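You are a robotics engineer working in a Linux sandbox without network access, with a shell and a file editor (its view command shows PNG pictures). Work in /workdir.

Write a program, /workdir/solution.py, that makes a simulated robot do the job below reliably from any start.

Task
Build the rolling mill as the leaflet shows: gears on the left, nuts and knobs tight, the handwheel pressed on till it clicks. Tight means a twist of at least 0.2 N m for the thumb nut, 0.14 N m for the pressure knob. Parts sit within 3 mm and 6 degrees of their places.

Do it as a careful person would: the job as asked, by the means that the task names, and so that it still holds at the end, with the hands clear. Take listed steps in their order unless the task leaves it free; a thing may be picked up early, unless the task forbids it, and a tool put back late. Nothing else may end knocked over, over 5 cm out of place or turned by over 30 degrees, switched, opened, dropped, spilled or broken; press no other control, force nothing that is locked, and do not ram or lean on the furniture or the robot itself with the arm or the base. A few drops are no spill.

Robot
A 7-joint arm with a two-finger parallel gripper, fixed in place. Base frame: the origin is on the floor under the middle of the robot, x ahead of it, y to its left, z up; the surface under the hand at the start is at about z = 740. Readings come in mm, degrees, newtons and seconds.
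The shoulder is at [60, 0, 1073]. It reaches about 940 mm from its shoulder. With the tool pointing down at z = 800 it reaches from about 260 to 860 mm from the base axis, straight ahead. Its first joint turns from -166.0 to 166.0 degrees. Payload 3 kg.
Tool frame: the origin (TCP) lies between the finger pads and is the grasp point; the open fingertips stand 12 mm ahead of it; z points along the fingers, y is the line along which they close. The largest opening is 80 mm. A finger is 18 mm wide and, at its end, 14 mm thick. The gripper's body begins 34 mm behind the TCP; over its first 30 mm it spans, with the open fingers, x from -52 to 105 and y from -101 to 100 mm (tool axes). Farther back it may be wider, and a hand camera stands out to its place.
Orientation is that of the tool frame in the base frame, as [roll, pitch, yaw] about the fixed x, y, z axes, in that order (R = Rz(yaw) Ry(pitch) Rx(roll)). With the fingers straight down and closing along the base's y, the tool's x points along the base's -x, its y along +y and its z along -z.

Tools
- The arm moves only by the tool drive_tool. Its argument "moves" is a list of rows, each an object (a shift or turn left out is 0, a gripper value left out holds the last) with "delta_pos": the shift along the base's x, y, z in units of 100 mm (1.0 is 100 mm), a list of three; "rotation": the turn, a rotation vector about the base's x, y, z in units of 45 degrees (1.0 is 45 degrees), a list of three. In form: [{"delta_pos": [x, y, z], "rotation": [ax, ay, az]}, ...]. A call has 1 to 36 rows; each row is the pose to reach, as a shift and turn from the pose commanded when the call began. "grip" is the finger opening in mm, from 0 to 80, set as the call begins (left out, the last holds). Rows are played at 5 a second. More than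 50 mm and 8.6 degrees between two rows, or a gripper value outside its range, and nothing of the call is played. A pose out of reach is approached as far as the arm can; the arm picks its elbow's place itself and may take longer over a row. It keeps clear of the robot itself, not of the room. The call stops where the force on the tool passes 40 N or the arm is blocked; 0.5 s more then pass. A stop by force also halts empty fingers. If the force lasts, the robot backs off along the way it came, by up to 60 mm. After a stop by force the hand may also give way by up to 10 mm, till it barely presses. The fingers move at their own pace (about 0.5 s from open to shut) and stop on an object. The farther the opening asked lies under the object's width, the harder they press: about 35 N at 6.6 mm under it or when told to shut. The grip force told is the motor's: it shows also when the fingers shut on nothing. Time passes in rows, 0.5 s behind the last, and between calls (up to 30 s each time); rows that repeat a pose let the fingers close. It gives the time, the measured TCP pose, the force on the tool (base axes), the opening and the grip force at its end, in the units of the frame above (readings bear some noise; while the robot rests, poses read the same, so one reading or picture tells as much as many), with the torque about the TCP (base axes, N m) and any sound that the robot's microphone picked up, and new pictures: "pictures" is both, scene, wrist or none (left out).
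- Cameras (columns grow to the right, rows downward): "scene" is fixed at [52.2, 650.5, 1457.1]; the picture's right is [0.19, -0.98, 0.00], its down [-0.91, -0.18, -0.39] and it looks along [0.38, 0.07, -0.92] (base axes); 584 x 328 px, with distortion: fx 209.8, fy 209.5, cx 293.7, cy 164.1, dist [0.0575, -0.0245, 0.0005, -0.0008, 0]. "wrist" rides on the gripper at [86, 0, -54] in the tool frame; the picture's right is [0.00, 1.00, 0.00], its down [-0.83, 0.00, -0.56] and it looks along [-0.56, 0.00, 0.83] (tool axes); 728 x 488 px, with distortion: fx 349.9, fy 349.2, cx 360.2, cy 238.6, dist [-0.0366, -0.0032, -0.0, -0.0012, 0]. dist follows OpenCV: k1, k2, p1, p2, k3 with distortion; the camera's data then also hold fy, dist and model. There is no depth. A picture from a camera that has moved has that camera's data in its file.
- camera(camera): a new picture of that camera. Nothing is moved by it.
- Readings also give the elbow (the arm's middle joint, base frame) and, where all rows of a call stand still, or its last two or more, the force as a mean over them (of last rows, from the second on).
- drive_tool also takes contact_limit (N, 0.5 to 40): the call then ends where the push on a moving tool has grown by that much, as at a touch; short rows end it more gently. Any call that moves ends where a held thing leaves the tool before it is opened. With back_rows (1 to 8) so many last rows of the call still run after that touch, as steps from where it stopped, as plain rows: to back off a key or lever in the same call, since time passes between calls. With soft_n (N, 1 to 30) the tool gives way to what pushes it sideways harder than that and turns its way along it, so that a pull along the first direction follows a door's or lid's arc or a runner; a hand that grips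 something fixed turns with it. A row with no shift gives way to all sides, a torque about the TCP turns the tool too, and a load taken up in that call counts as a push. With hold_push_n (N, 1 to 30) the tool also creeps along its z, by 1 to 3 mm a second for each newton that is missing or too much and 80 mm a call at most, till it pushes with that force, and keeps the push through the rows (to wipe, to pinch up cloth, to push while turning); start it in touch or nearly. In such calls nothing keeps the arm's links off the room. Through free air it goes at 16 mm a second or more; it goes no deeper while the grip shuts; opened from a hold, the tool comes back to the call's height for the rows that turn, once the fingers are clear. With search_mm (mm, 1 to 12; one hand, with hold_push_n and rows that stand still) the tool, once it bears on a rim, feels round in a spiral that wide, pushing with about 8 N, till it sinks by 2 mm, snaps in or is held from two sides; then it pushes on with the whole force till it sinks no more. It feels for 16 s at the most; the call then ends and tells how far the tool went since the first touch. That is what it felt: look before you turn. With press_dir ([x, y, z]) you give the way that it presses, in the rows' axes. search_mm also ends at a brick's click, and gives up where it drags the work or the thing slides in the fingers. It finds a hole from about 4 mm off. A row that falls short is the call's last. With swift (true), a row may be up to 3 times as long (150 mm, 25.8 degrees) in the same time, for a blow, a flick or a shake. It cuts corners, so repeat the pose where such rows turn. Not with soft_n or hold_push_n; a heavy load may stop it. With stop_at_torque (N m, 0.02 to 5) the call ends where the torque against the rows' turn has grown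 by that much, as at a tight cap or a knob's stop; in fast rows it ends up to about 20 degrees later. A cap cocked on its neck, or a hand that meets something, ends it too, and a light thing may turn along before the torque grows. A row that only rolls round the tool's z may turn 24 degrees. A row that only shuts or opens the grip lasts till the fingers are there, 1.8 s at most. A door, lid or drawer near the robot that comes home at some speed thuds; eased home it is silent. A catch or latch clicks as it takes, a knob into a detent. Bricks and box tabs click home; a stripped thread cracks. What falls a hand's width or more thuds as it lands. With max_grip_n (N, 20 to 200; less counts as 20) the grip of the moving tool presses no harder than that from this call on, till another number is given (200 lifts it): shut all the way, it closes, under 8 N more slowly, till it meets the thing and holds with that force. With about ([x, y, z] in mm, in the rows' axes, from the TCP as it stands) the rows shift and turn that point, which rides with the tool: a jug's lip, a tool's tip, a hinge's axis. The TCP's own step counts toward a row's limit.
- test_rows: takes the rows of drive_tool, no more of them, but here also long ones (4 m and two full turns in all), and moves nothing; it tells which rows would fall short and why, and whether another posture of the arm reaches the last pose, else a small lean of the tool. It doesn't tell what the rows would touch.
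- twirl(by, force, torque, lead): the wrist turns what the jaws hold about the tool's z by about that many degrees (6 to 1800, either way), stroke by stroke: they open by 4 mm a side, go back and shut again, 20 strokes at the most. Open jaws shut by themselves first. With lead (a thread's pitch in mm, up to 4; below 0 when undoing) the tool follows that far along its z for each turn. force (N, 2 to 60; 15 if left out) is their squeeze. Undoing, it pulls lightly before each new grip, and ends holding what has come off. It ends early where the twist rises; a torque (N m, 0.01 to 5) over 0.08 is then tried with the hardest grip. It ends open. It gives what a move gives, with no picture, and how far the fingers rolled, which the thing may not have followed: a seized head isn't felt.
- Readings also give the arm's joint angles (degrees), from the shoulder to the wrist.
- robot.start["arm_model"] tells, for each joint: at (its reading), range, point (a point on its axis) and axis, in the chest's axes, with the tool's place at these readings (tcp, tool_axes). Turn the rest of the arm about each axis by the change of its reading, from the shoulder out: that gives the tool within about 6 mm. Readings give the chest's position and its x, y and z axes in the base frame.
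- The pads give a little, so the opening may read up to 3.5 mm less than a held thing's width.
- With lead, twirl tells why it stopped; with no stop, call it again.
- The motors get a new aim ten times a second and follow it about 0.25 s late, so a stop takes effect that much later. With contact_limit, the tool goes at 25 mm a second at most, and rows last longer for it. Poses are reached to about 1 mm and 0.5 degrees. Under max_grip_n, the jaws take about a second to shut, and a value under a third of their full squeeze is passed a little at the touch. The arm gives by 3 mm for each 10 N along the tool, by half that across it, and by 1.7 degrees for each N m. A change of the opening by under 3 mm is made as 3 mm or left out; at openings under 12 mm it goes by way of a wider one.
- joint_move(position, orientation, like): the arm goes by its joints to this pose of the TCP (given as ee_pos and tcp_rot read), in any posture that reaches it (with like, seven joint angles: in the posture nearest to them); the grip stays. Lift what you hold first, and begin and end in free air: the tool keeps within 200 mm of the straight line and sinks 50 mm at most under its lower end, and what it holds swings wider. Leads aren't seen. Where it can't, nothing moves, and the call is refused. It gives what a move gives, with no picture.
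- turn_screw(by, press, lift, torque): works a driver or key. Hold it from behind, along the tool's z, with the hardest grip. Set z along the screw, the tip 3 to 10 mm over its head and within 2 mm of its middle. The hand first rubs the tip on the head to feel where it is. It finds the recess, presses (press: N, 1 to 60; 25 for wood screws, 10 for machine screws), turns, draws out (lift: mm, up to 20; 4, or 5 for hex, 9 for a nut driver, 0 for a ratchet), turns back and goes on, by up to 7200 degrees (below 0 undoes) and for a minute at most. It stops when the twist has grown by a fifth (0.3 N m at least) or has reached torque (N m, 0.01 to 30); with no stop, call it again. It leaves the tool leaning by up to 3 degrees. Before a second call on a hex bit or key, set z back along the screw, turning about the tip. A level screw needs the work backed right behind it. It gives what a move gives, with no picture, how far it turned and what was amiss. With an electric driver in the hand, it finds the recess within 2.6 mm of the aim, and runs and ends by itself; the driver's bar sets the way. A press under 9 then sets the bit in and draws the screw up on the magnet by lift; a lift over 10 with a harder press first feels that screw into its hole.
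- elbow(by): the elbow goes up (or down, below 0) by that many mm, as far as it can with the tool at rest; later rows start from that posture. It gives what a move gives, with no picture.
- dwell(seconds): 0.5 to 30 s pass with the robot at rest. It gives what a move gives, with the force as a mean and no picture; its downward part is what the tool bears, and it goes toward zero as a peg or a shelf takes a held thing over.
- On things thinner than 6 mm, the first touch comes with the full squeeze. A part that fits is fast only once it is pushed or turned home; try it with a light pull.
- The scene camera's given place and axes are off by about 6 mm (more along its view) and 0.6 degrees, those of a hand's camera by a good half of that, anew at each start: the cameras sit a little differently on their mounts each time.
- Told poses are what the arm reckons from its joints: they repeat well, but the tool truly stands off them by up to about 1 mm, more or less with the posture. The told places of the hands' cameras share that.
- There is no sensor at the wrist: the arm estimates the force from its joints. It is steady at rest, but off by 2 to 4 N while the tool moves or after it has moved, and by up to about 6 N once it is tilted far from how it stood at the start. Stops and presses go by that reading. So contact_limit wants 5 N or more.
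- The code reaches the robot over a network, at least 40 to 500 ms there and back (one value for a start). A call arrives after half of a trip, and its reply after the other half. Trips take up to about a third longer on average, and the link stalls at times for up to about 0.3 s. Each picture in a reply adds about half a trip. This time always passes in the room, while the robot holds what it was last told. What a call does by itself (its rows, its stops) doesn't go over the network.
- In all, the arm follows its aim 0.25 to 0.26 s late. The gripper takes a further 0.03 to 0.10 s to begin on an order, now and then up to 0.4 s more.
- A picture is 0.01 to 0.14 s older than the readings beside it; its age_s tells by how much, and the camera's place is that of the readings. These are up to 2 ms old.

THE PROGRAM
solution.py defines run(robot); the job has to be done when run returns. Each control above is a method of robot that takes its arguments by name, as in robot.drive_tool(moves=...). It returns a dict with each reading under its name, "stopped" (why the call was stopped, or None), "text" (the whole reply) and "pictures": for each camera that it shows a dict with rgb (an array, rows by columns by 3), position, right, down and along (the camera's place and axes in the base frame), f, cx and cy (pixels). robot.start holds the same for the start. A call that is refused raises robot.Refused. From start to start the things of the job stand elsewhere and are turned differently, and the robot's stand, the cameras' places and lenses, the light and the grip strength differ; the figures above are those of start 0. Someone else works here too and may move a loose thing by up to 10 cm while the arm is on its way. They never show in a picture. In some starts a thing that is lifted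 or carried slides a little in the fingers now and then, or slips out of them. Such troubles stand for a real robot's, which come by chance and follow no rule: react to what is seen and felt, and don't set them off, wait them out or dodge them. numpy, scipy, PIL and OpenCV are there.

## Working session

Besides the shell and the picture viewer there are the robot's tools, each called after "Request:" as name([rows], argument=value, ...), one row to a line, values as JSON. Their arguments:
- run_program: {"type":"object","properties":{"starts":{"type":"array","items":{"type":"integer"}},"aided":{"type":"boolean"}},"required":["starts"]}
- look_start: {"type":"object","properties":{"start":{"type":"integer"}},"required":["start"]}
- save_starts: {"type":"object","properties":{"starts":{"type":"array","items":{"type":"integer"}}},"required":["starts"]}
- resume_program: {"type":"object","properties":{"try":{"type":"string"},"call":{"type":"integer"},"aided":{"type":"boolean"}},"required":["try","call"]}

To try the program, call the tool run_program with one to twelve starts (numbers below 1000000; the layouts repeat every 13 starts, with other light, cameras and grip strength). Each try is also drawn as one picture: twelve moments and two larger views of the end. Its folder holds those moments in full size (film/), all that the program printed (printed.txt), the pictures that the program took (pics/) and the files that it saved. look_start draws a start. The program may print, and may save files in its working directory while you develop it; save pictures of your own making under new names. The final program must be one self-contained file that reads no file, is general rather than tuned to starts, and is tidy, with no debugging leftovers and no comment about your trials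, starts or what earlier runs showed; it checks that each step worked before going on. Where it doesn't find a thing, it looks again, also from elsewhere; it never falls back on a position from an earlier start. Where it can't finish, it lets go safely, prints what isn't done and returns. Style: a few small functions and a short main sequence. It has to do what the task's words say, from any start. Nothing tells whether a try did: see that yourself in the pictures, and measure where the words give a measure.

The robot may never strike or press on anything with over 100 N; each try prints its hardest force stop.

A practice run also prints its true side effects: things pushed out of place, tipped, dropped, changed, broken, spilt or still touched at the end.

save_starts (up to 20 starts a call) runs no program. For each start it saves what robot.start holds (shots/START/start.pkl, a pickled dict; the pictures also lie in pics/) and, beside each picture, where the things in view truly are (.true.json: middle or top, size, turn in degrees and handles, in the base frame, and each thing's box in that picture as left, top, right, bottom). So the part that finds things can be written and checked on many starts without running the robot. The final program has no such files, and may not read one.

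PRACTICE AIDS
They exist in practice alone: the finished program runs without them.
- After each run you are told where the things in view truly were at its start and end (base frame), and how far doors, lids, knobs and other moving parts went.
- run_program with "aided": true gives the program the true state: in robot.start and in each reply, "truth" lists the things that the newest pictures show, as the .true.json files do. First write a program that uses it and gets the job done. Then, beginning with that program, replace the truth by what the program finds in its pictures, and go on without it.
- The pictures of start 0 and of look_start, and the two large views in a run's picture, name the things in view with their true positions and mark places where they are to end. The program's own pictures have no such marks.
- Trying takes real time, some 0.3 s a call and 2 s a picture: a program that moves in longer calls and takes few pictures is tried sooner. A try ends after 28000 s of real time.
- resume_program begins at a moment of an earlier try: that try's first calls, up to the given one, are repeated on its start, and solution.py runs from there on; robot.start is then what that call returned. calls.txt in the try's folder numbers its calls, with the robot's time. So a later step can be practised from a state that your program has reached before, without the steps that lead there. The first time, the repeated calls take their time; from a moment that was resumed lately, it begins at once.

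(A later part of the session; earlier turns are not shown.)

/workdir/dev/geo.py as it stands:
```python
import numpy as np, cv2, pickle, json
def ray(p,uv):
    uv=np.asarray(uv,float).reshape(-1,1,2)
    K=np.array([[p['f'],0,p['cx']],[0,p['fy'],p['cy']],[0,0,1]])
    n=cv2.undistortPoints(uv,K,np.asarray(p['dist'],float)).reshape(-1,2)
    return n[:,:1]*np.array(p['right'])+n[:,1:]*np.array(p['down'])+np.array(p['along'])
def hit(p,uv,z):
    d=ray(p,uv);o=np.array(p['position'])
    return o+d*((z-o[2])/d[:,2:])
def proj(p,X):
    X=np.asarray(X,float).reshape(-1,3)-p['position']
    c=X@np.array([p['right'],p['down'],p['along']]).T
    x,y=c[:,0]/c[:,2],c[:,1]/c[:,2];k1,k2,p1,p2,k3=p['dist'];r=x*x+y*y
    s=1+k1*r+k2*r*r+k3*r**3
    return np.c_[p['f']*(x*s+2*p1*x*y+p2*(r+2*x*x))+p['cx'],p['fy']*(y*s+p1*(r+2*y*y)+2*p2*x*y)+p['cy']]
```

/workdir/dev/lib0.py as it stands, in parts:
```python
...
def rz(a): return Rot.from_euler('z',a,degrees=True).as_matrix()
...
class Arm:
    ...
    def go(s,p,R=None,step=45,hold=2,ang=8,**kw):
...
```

View /workdir/dev/a.png

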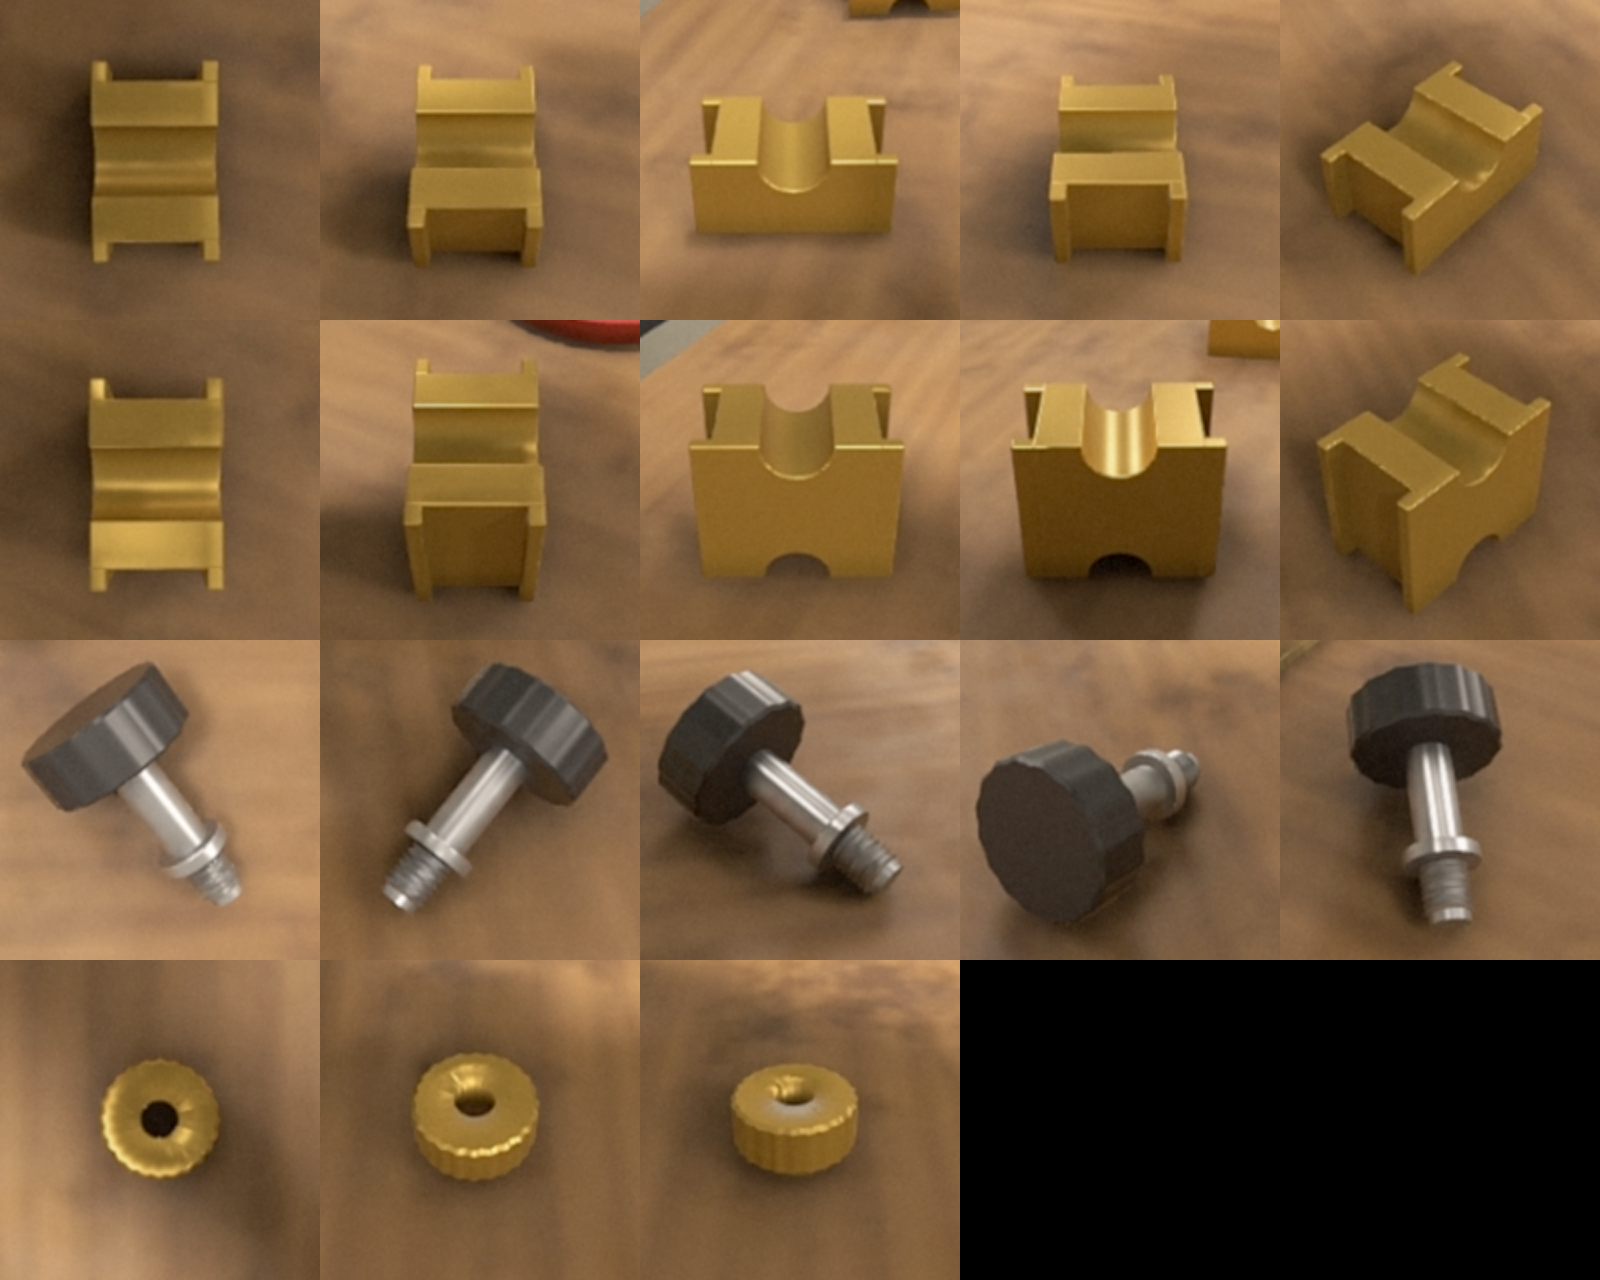

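View /workdir/dev/b.png

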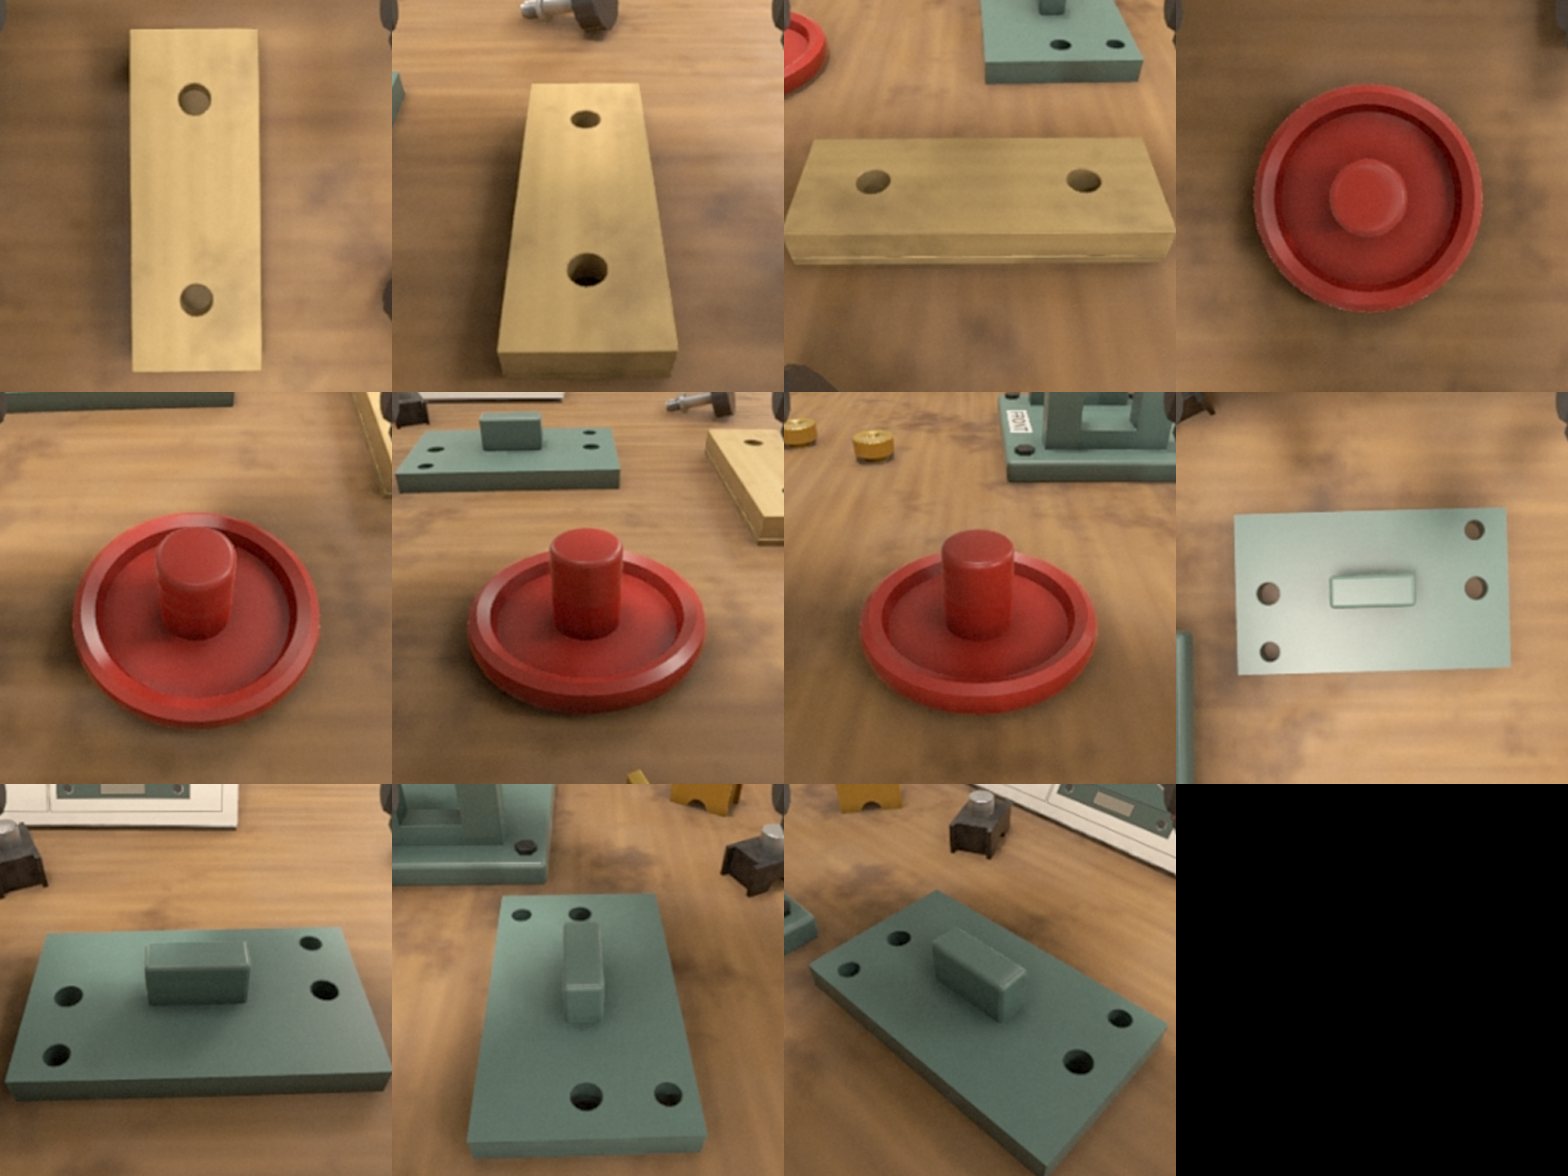

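View /workdir/dev/c.png

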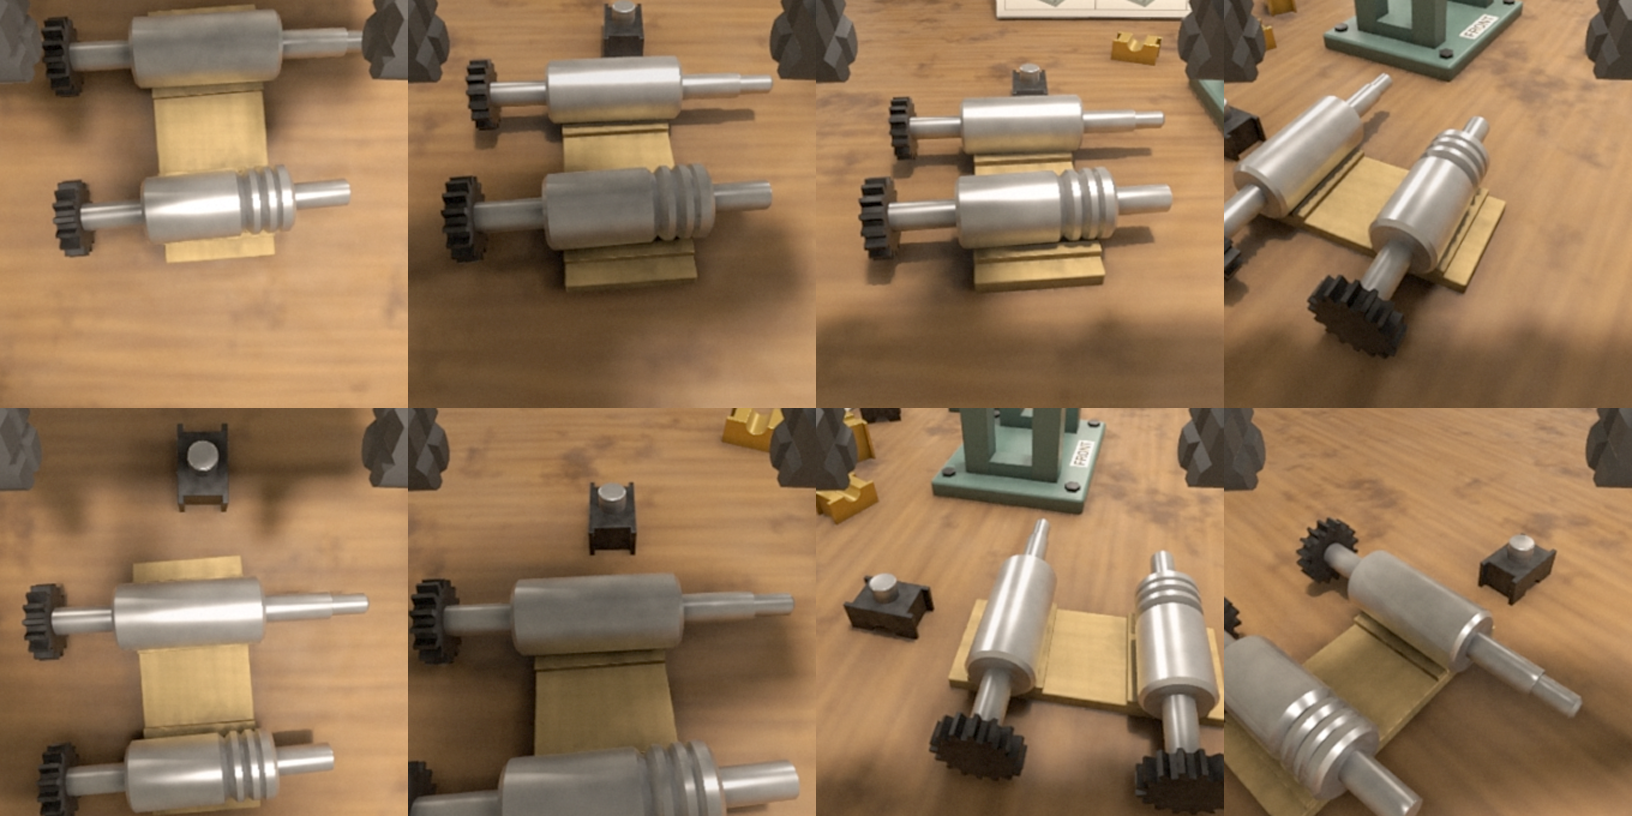

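```bash
cd /workdir && cat dev/lib0.py > solution.py; cat >> solution.py <<'E'
def run(robot):
    a=Arm(robot)
    p=robot.start['pictures']['scene']
    c=np.array(p['position'])+330*np.array(p['along'])
    z=np.array(p['down']); x=np.array(p['right']); al=np.array(p['along'])
    out=[]
    R0=np.array([x,np.cross(z,x),z]).T
    a.go([380,-150,1200])
    for ang in (0,90,180,270,45):
        R=R0@rz(ang)
        try:
            r=robot.joint_move(position=list(c+z*50),orientation=list(Rot.from_matrix(R).as_euler('xyz',degrees=True)))
        except robot.Refused as e:
            print('refused',ang,e); continue
        print(ang,r['text'] if ang==0 else r['joint angles'])
        if ang==180: robot.drive_tool(moves=[{}],grip=25)
        r2=robot.camera(camera='scene')
        print(r2.keys())
        out.append((r2['pictures']['scene'],r['ee_pos'],r['tcp_rot']))
    pickle.dump(out,open('shots.pkl','wb'))
E
```

```text
(no output)
```

Request:
run_program(starts=[12])

```text
start 12: the program ran to its end; ended at 20 s after 12 calls; force stops 0; side effects: none; picture: runs/005_start12/film.png
truly, at the start (base frame, mm): short bearing middle [647.0, 270.0, 749.0], turned 158.0 degrees; tall bearing middle [691.0, 187.0, 756.0], turned 56.0 degrees; black bearing middle [559.0, 369.0, 754.0], turned -90.0 degrees; short bearing middle [349.0, -161.0, 749.0], turned 108.0 degrees; tall bearing middle [350.0, -46.0, 756.0], turned -64.0 degrees; black bearing middle [707.0, 99.0, 754.0], turned -64.0 degrees; grooved roller middle [411.0, 376.0, 764.0], turned 1.0 degrees; plain roller middle [485.0, 369.0, 764.0], turned -176.0 degrees; mill bridge middle [609.0, 5.0, 756.0], turned -89.0 degrees; thumb nut middle [387.0, 134.0, 747.0],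 turned 126.0 degrees; pressure knob middle [520.0, -234.0, 752.0], turned -102.0 degrees; thumb nut middle [328.0, 163.0, 747.0], turned 57.0 degrees; pressure knob middle [714.0, -129.0, 752.0], turned 69.0 degrees; red handwheel middle [453.0, -39.0, 758.0], turned -89.0 degrees; screw holder middle [570.0, -140.0, 748.0], turned -90.0 degrees
truly, at the end (base frame, mm): short bearing middle [349.0, -161.0, 749.0], turned 108.0 degrees; tall bearing middle [350.0, -46.0, 756.0], turned -64.0 degrees; black bearing middle [707.0, 99.0, 754.0], turned -64.0 degrees; mill bridge middle [609.0, 5.0, 756.0], turned -89.0 degrees; pressure knob middle [520.0, -234.0, 752.0], turned -102.0 degrees; thumb nut middle [328.0, 163.0, 747.0], turned 57.0 degrees; pressure knob middle [714.0, -129.0, 752.0], turned 69.0 degrees; red handwheel middle [453.0, -39.0, 758.0], turned -89.0 degrees
0 time_s: 6.1
ee_pos: [295.8, -295.2, 1202.7]
tcp_rot: [138.5, 0.0, -20.3]
contact_force: [-1.3, 1.7, 1.4]
torque: [0.0, -0.2, 0.16]
finger_gap: 80.1
finger_force: 0.2
joint angles: [-4.1, -45.4, -20.3, 143.1, -56.1, 85.7, -170.8]
elbow: [-112.0, -16.2, 1349.9]
chest position: [0.1, 0.2, 1072.8]
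chest axes: [[1.0, 0.0, 0.0], [0.0, 1.0, 0.0], [0.0, 0.0, 1.0]]
dict_keys(['stopped', 'text', 'taken', 'pictures'])
90 [-55.1, -44.5, 15.7, 146.7, -30.6, 63.1, -101.0]
dict_keys(['stopped', 'text', 'taken', 'pictures'])
180 [-97.5, -66.5, 45.6, 148.0, 14.1, 57.3, -46.8]
dict_keys(['stopped', 'text', 'taken', 'pictures'])
270 [-100.4, -69.4, 47.2, 147.8, 18.3, 58.3, 39.9]
dict_keys(['stopped', 'text', 'taken', 'pictures'])
45 [-75.5, -51.5, 31.0, 148.0, -13.7, 57.3, -159.5]
dict_keys(['stopped', 'text', 'taken', 'pictures'])
```

```bash
cd /workdir && cat > dev/leaf.py <<'E'
import sys;sys.path.insert(0,'dev')
from geo import *
from scipy.spatial.transform import Rotation as Rot
S=pickle.load(open('runs/005_start12/shots.pkl','rb'))
ims=[]
for p,e,r in S[:4]:
    R=Rot.from_euler('xyz',r,degrees=True).as_matrix()
    k=3
    im=cv2.resize(p['rgb'][...,::-1],None,fx=k,fy=k,interpolation=cv2.INTER_CUBIC)
    h=0 if len(ims)%2==0 else 1
    for a in range(-100,101,20):
        for z in range(-160,21,20):
            X=[0,0,z];X[h]=a
            uv=(proj(p,e+R@X)[0]+.5)*k
            cv2.circle(im,tuple(uv.astype(int)),2,(0,0,255) if a*z else (0,255,0),-1)
    ims.append(im[10*k:230*k,170*k:420*k])
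cv2.imwrite('dev/a.png',np.vstack([np.hstack(ims[:2]),np.hstack(ims[2:])]))
E
python3 dev/leaf.py
```

```text
(no output)
```

View /workdir/dev/a.png

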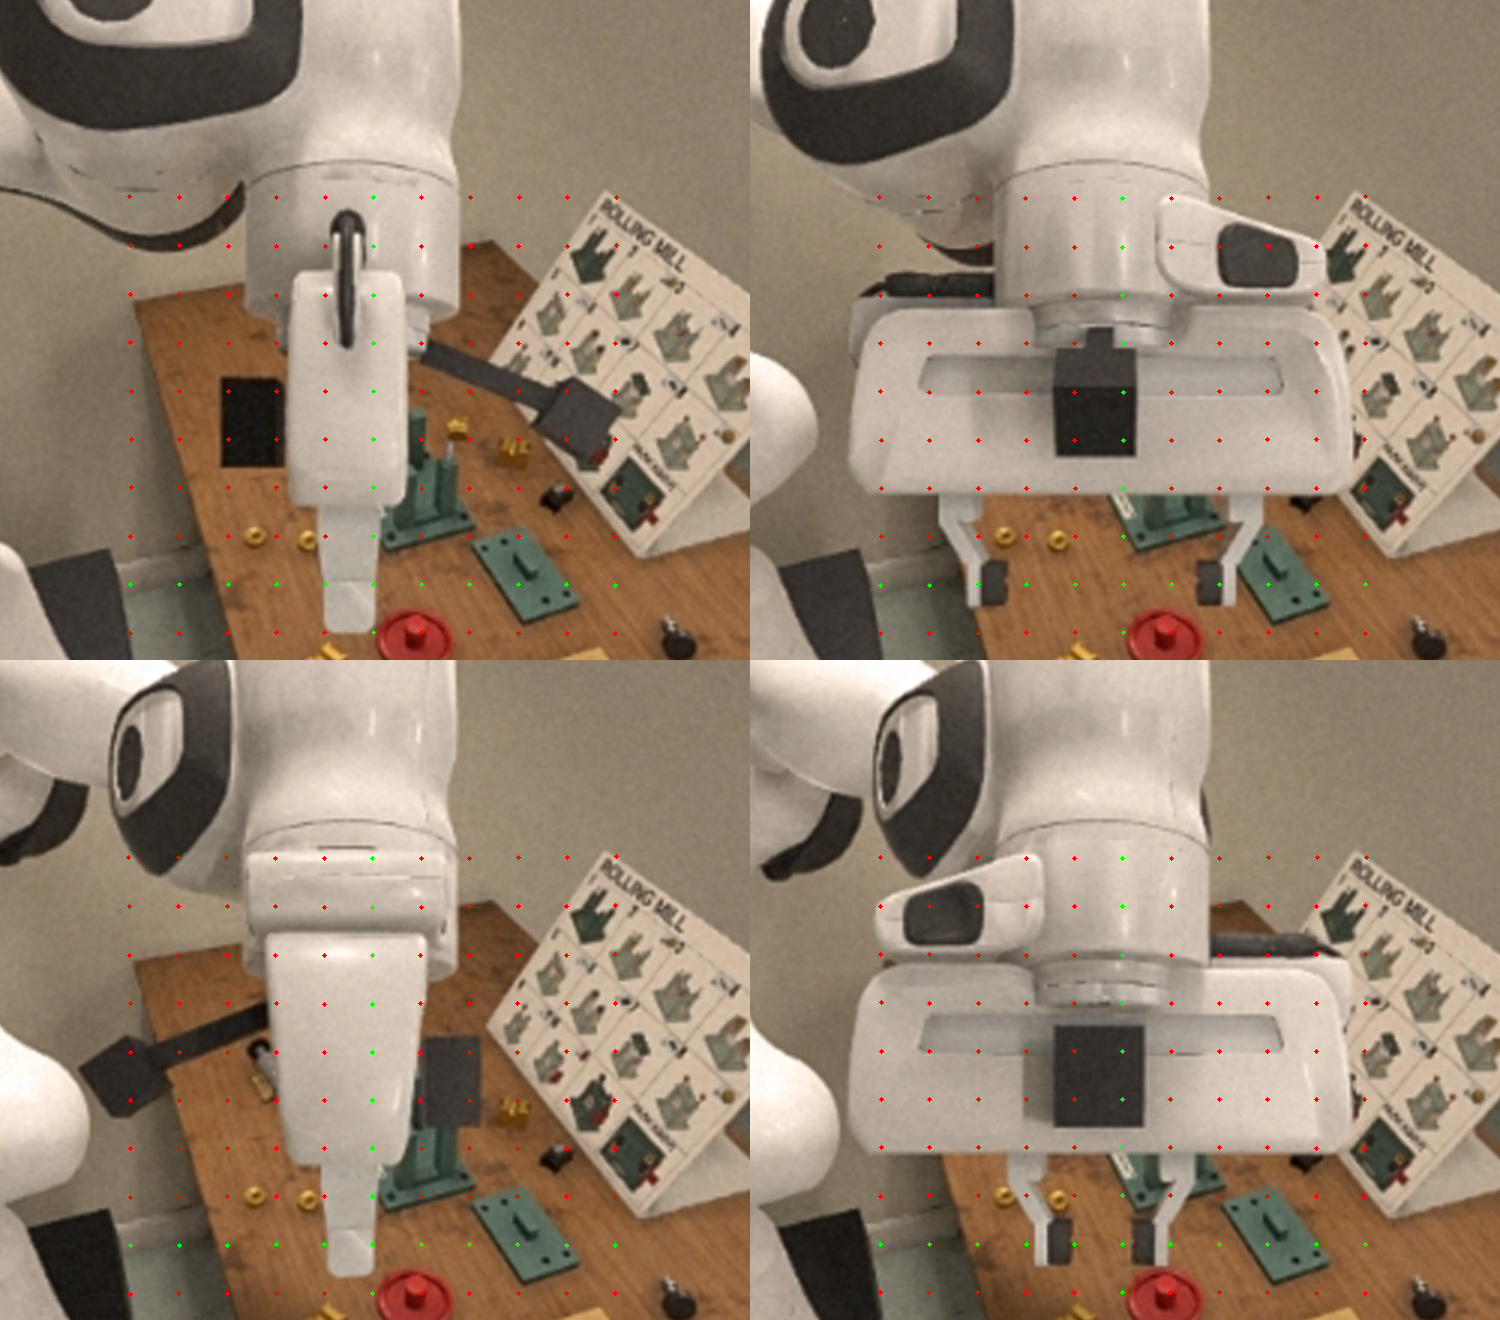

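```bash
mkdir -p /workdir/src && cd /workdir && cat > src/a_geom.py <<'E'
import itertools

import cv2
import numpy as np
from scipy import ndimage
from scipy.spatial import ConvexHull
from scipy.spatial.transform import Rotation

norm, inv = np.linalg.norm, np.linalg.inv


# ---------------------------------------------------------------- poses (4 x 4 matrices, mm and degrees)

def shift(x=0.0, y=0.0, z=0.0):
    return pose(np.eye(3), (x, y, z))


def turn(x=0.0, y=0.0, z=0.0):
    return pose(Rotation.from_rotvec((x, y, z), degrees=True).as_matrix(), (0, 0, 0))


def pose(axes, place):
    out = np.eye(4)
    out[:3, :3], out[:3, 3] = axes, place
    return out


def twist(six):
    return shift(*six[:3]) @ turn(*six[3:])


def moved(frame, points):
    return np.asarray(points, float) @ frame[:3, :3].T + frame[:3, 3]


def rotvec(frame):
    return Rotation.from_matrix(frame[:3, :3]).as_rotvec(degrees=True)


def heading(vector):
    return np.degrees(np.arctan2(vector[1], vector[0]))


def unit(vectors):
    return vectors / np.maximum(norm(vectors, axis=-1, keepdims=True), 1e-9)


# ---------------------------------------------------------------- shapes

class Block:
    """A convex solid between two rings of corners."""

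    def __init__(self, low, high, round_=False):
        self.low, self.high, self.round = np.array(low, float), np.array(high, float), round_
        self.corners = np.vstack([self.low, self.high])
        self.planes = np.unique(ConvexHull(self.corners).equations.round(6), axis=0)

    def at(self, frame):
        return Block(moved(frame, self.low), moved(frame, self.high), self.round)

    def outside(self, points):
        """About how far the points lie outside (below 0 inside)."""
        return (points @ self.planes[:, :3].T + self.planes[:, 3]).max(-1)

    def span(self, points, eye, grow):
        """Where the lines from the points (0) to the eye (1) enter and leave the block."""
        height = points @ self.planes[:, :3].T + self.planes[:, 3] - grow
        slope = (eye - points) @ self.planes[:, :3].T + 1e-12
        t = -height / slope
        return np.where(slope < 0, t, 0).max(1).clip(0), np.where(slope > 0, t, 1).min(1)

    def edges(self, step):
        """Rows of point, direction and, on a round side, the normal that makes it an outline."""
        flat = np.zeros_like(self.low)
        outward = self.low - self.low.mean(0) + self.high - self.high.mean(0)
        along = unit(self.high - self.low)
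        outward = unit(outward - along * (outward * along).sum(1, keepdims=True)) * self.round
        rows = []
        for starts, ends, normals in ((self.low, np.roll(self.low, 1, 0), flat),
                                      (self.high, np.roll(self.high, 1, 0), flat), (self.low, self.high, outward)):
            for a, b, normal in zip(starts, ends, normals):
                count = max(1, int(norm(b - a) / step + 0.37))
                rows += [np.r_[a + (b - a) * (i + 0.5) / count, unit(b - a), normal] for i in range(count)]
        return np.array(rows)


def box(width, depth, z0, z1, x=0.0, y=0.0, taper=0.0):
    signs = np.array([(-1, -1), (1, -1), (1, 1), (-1, 1)])
    return Block(*(np.c_[signs * (width / 2 - less, depth / 2 - less) + (x, y), [z] * 4]
                   for z, less in ((z0, 0), (z1, taper))))


def rod(width, z0, z1, x=0.0, y=0.0, taper=0.0):
    angles = np.radians(np.arange(0, 360, 15))
    circle = 1.004 * np.c_[np.cos(angles), np.sin(angles)]
    return Block(*(np.c_[circle * (width / 2 - less) + (x, y), [z] * len(angles)]
                   for z, less in ((z0, 0), (z1, taper))), round_=True)


class Shape:
    """Blocks, less some cuts, with points along the edges that a picture can show."""

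    def __init__(self, blocks, cuts=(), step=2.0):
        self.blocks, self.cuts = list(blocks), list(cuts)
        self.corners = np.vstack([block.corners for block in self.blocks])
        rows = np.vstack([block.edges(step) for block in self.blocks + self.cuts])
        points, along = rows[:, :3], rows[:, 3:6]
        across = unit(np.cross(along, (0.31, 0.53, 0.79)))
        angles = np.radians(np.arange(0, 360, 15))[:, None, None]
        filled = self.holds(points + 0.4 * (np.cos(angles) * across + np.sin(angles) * np.cross(along, across))).sum(0)
        rows = rows[(filled > 0) & (filled < 23) & ((abs(filled - 12) > 1) | rows[:, 6:].any(1))]
        self.points, self.along, self.normals = rows[:, :3], rows[:, 3:6], rows[:, 6:]

    def holds(self, points):
        inside = np.any([block.outside(points) < 0 for block in self.blocks], 0)
        return inside & np.all([cut.outside(points) > 0 for cut in self.cuts], 0)

    def hides(self, points, eye, grow=-0.15):
        tunnels = [cut.span(points, eye, -grow) for cut in self.cuts]
        hidden = np.zeros(len(points), bool)
        for block in self.blocks:
            enter, leave = block.span(points, eye, grow)
            hidden |= (enter < leave) & np.all([(a > enter) | (b < leave) for a, b in tunnels], 0)
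        return hidden

    def seen_from(self, eye):
        """Indices of the edge points that show from the eye (in the shape's own frame)."""
        grazing = abs((unit(eye - self.points) * self.normals).sum(1)) < 0.131
        index = np.flatnonzero(grazing)
        return index[~self.hides(self.points[index], eye)]
E
cat > src/c_view.py <<'E'


# ---------------------------------------------------------------- pictures, and fitting shapes to them

class View:
    """A picture with its camera. `mount` corrects the camera's told place on the hand."""

    def __init__(self, picture, mount=np.eye(4), screens=()):
        self.rgb = np.asarray(picture["rgb"], np.float32)
        self.tone = cv2.GaussianBlur(np.sqrt(self.rgb + 4) * 16, (0, 0), 0.7)
        axes = np.array([picture["right"], picture["down"], picture["along"]]).T
        self.told = pose(Rotation.from_matrix(axes).as_matrix(), picture["position"])
        self.focal = np.array([picture["f"], picture.get("fy", picture["f"])])
        self.centre = np.array([picture["cx"], picture["cy"]])
        self.lens = np.array(picture.get("dist", np.zeros(5)), float)
        self.mount, self.screens = mount, list(screens)

    @property
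    def frame(self):
        return self.told @ self.mount

    def pixels(self, points, frame=None):
        local = moved(inv(self.frame if frame is None else frame), points)
        x, y = np.moveaxis(local[..., :2] / np.maximum(local[..., 2:], 1e-3), -1, 0).clip(-1.6, 1.6)
        k1, k2, p1, p2, k3 = self.lens
        r = x * x + y * y
        radial = 1 + r * (k1 + r * (k2 + r * k3))
        return self.centre + self.focal * np.stack([x * radial + 2 * p1 * x * y + p2 * (r + 2 * x * x),
                                                    y * radial + p1 * (r + 2 * y * y) + 2 * p2 * x * y], -1)

    def shows(self, points, border=8):
        """Which points lie in the picture and behind none of the screens (shape, pose)."""
        uv = self.pixels(points)
        shown = np.all((uv > border) & (uv < np.array(self.rgb.shape[1::-1]) - border), -1)
        for shape, frame in self.screens:
            local = inv(frame)
            shown[shown] = ~shape.hides(moved(local, points[shown]), moved(local, self.frame[:3, 3]), 0.3)
        return shown


def sample(image, uv):
    uv = uv.astype(np.float32)
    return cv2.remap(image, uv[..., 0], uv[..., 1], cv2.INTER_CUBIC, borderMode=cv2.BORDER_REPLICATE)


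def match_edges(view, shape, frame, blur):
    """For each edge point that shows: its place, its normal in the picture, where the picture
    has an edge near it (blur in pixels) and how sure that edge is (0 to 1)."""
    index = shape.seen_from(moved(inv(frame), view.frame[:3, 3]))
    index = index[view.shows(moved(frame, shape.points[index]))]
    if len(index) == 0:
        return index, np.zeros((0, 2)), np.zeros(0), np.zeros(0)
    uv = view.pixels(moved(frame, shape.points[index]))
    along = unit(view.pixels(moved(frame, shape.points[index] + 0.2 * shape.along[index])) - uv)
    normal = along[:, ::-1] * (1, -1)
    steps = np.arange(-2.5 * blur - 2, 2.5 * blur + 2.01, 0.5)
    line = uv[:, None] + normal[:, None] * steps[:, None]
    profile = sum(sample(view.tone, line + side * along[:, None]) for side in (-1.5, 0, 1.5)) / 3
    slope = norm(profile[:, 2:] - profile[:, :-2], axis=-1)
    before, here, after = slope[:, :-2], slope[:, 1:-1], slope[:, 2:]
    offset = steps[2:-2] + 0.25 * ((after - before) / np.maximum(2 * here - before - after, 1e-3)).clip(-1, 1)
    peak = (here >= before) & (here > after)
    pull = peak * here ** 2 / (here ** 2 + 40) * np.exp(-0.5 * (offset / blur) ** 2)
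    weight = pull * np.sqrt(here)
    target = (uv * normal).sum(1) + (weight * offset).sum(1) / np.maximum(weight.sum(1), 1e-9)
    return index, normal, target, pull.max(1)


def fit(views, shape, frame, free, blurs=(4, 3, 2, 1.5, 1, 1, 1), calibrate=False):
    """Moves a shape onto the edges in the views, along the twists `free` (rows of six, in the
    shape's frame); `calibrate` also frees the camera's mount. Gives the pose and the share of edges met."""
    free = np.asarray(free, float)
    for blur in blurs:
        rows, misses, weights = [], [], []
        for view in views:
            index, normal, target, sure = match_edges(view, shape, frame, blur)

            def across(change=np.eye(4), camera=np.eye(4)):
                return (view.pixels(moved(frame @ change, shape.points[index]), view.frame @ camera) * normal).sum(1)

            now = across()
            columns = [across(change=twist(0.01 * way)) for way in free]
            columns += [across(camera=twist(0.01 * way)) for way in np.eye(6) if calibrate]
            rows.append((np.array(columns) - now).T / 0.01)
            misses.append(target - now)
            weights.append(sure)
        rows, misses, weights = np.vstack(rows), np.concatenate(misses), np.concatenate(weights)
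        if len(weights) < 12:
            return frame, 0.0
        step = np.linalg.solve((rows.T * weights) @ rows + 0.05 * np.eye(rows.shape[1]), (rows.T * weights) @ misses)
        frame = frame @ twist(step[:len(free)] @ free)
        if calibrate:
            mount = views[0].mount @ twist(step[len(free):])
            for view in views:
                view.mount = mount
    return frame, float(weights.mean())
E
cat > dev/dim.py <<'E'
import sys,pickle,glob
exec(open('src/a_geom.py').read()); exec(open('src/c_view.py').read())
np.set_printoptions(precision=2,suppress=True,linewidth=150)
def draw(v,items,k=3,pad=15,size=None):
    pts=[]
    for sh,T in items:
        i=sh.seen_from(moved(inv(T),v.frame[:3,3])); P=moved(T,sh.points[i]); P=P[v.shows(P)]
        pts.append(v.pixels(P))
    pts=np.vstack(pts)
    if len(pts)==0: return np.zeros((size or 100,size or 100,3),np.uint8)
    lo=pts.min(0)-pad;hi=pts.max(0)+pad;c=(lo+hi)/2;w=(hi-lo).max()
    if size: k=size/w
    n=size or int(w*k)
    M=np.array([[-k,0,n/2+k*c[0]],[0,-k,n/2+k*c[1]]])
    im=cv2.warpAffine((255*(v.rgb[...,::-1]/255)**.75).astype(np.uint8),M,(n,n),flags=cv2.INTER_CUBIC)
    for p in pts@M[:,:2].T+M[:,2]: cv2.circle(im,tuple(np.round(p*16).astype(int)),14,(255,255,0),-1,cv2.LINE_AA,4)
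    return im
def sheet(ims,name='dev/a.png',n=3):
    ims=list(ims); ims+= [np.zeros_like(ims[0])]*((-len(ims))%n)
    cv2.imwrite(name,np.vstack([np.hstack(ims[i:i+n]) for i in range(0,len(ims),n)]))
def fitdims(views,build,par,T,free,names,blurs=(3,2,2,1.5,1,1,1,1),cal=False):
    par=dict(par);free=np.asarray(free,float)
    for blur in blurs:
        sh=build(**par); alt=[build(**{**par,k:par[k]+1e-3}) for k in names]
        A=[];m=[];w=[]
        for v in views:
            i,n,t,s=match_edges(v,sh,T,blur)
            f=lambda S=sh,c=np.eye(4),cam=np.eye(4):(v.pixels(moved(T@c,S.points[i]),v.frame@cam)*n).sum(1)
            now=f()
            cols=[(f(S)-now)/1e-3 if len(S.points)==len(sh.points) else 0*now for S in alt]+[(f(c=twist(.01*d))-now)/.01 for d in free]+[(f(cam=twist(.01*d))-now)/.01 for d in np.eye(6) if cal]
            A.append(np.array(cols).T);m.append(t-now);w.append(s)
        A=np.vstack(A);m=np.concatenate(m);w=np.concatenate(w)
        st=np.linalg.solve((A.T*w)@A+.5*np.eye(A.shape[1]),(A.T*w)@m)
        for k,d in zip(names,st): par[k]+=d
        T=T@twist(st[len(names):len(names)+len(free)]@free)
        if cal:
            M=views[0].mount@twist(st[-6:])
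            for v in views: v.mount=M
    print({k:round(float(par[k]),2) for k in names},'pos',T[:3,3],'rot',rotvec(T),'score',w.mean().round(3),'rms',np.sqrt((w*m*m).sum()/w.sum()).round(3))
    if cal: print('mount',views[0].mount[:3,3],rotvec(views[0].mount))
    return par,T
I6=np.eye(6); FLAT=I6[[0,1,5]]; FLATZ=I6[[0,1,2,5]]
E
cat > dev/m1.py <<'E'
exec(open('dev/dim.py').read())
S=pickle.load(open('runs/003_start12/shots.pkl','rb'))
V=[View(s[1]) for s in S[9:]]
def mill(W=140,D=110,H=12,u=47,v=26.5,a=18,b=20,h=97,c=2,sh=20,sd=8,st=125,lw=50,ld=14,ly=-46):
    B=[box(W,D,0,H),box(lw,ld,H,H+.5,0,ly)]
    for x in (-u,u):
        B.append(box(a,2*v,H,sh,x))
        for y in (-v,v): B+=[box(a,b,H,h-c,x,y),box(a,b,h-c,h,x,y,c)]
        B.append(rod(sd,h,st,x,v*np.sign(x)))
    return Shape(B,step=3)
import inspect
par={k:p.default for k,p in inspect.signature(mill).parameters.items()}
T=shift(528,165,740)@turn(z=-90)
T,s=fit(V,mill(),T,FLAT,(8,6,4,3,2));print(T[:3,3],s)
par,T=fitdims(V,mill,par,T,FLATZ,list(par),blurs=(6,5,4,4,3,3,2,2,1.5,1,1,1,1),cal=True)
sheet([draw(v,[(mill(**par),T)],size=520) for v in [V[i] for i in (0,2,3,4,7,8)]])
E
time python3 dev/m1.py
```

```text
[529.04 164.94 740.  ] 0.5248909126512278
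{'W': 149.41, 'D': 119.08, 'H': 1.29, 'u': 47.57, 'v': 26.59, 'a': 18.02, 'b': 20.11, 'h': 91.93, 'c': -0.1, 'sh': 13.54, 'sd': 5.65, 'st': 118.05, 'lw': 39.44, 'ld': 11.52, 'ly': -49.7} pos [529.79 164.32 750.45] rot [ -0.    -0.   -90.09] score 0.68 rms 0.424
mount [0.03 0.93 0.64] [-0.06 -0.14  0.5 ]
real	0m22.112s
user	0m21.859s
sys	0m1.399s
```

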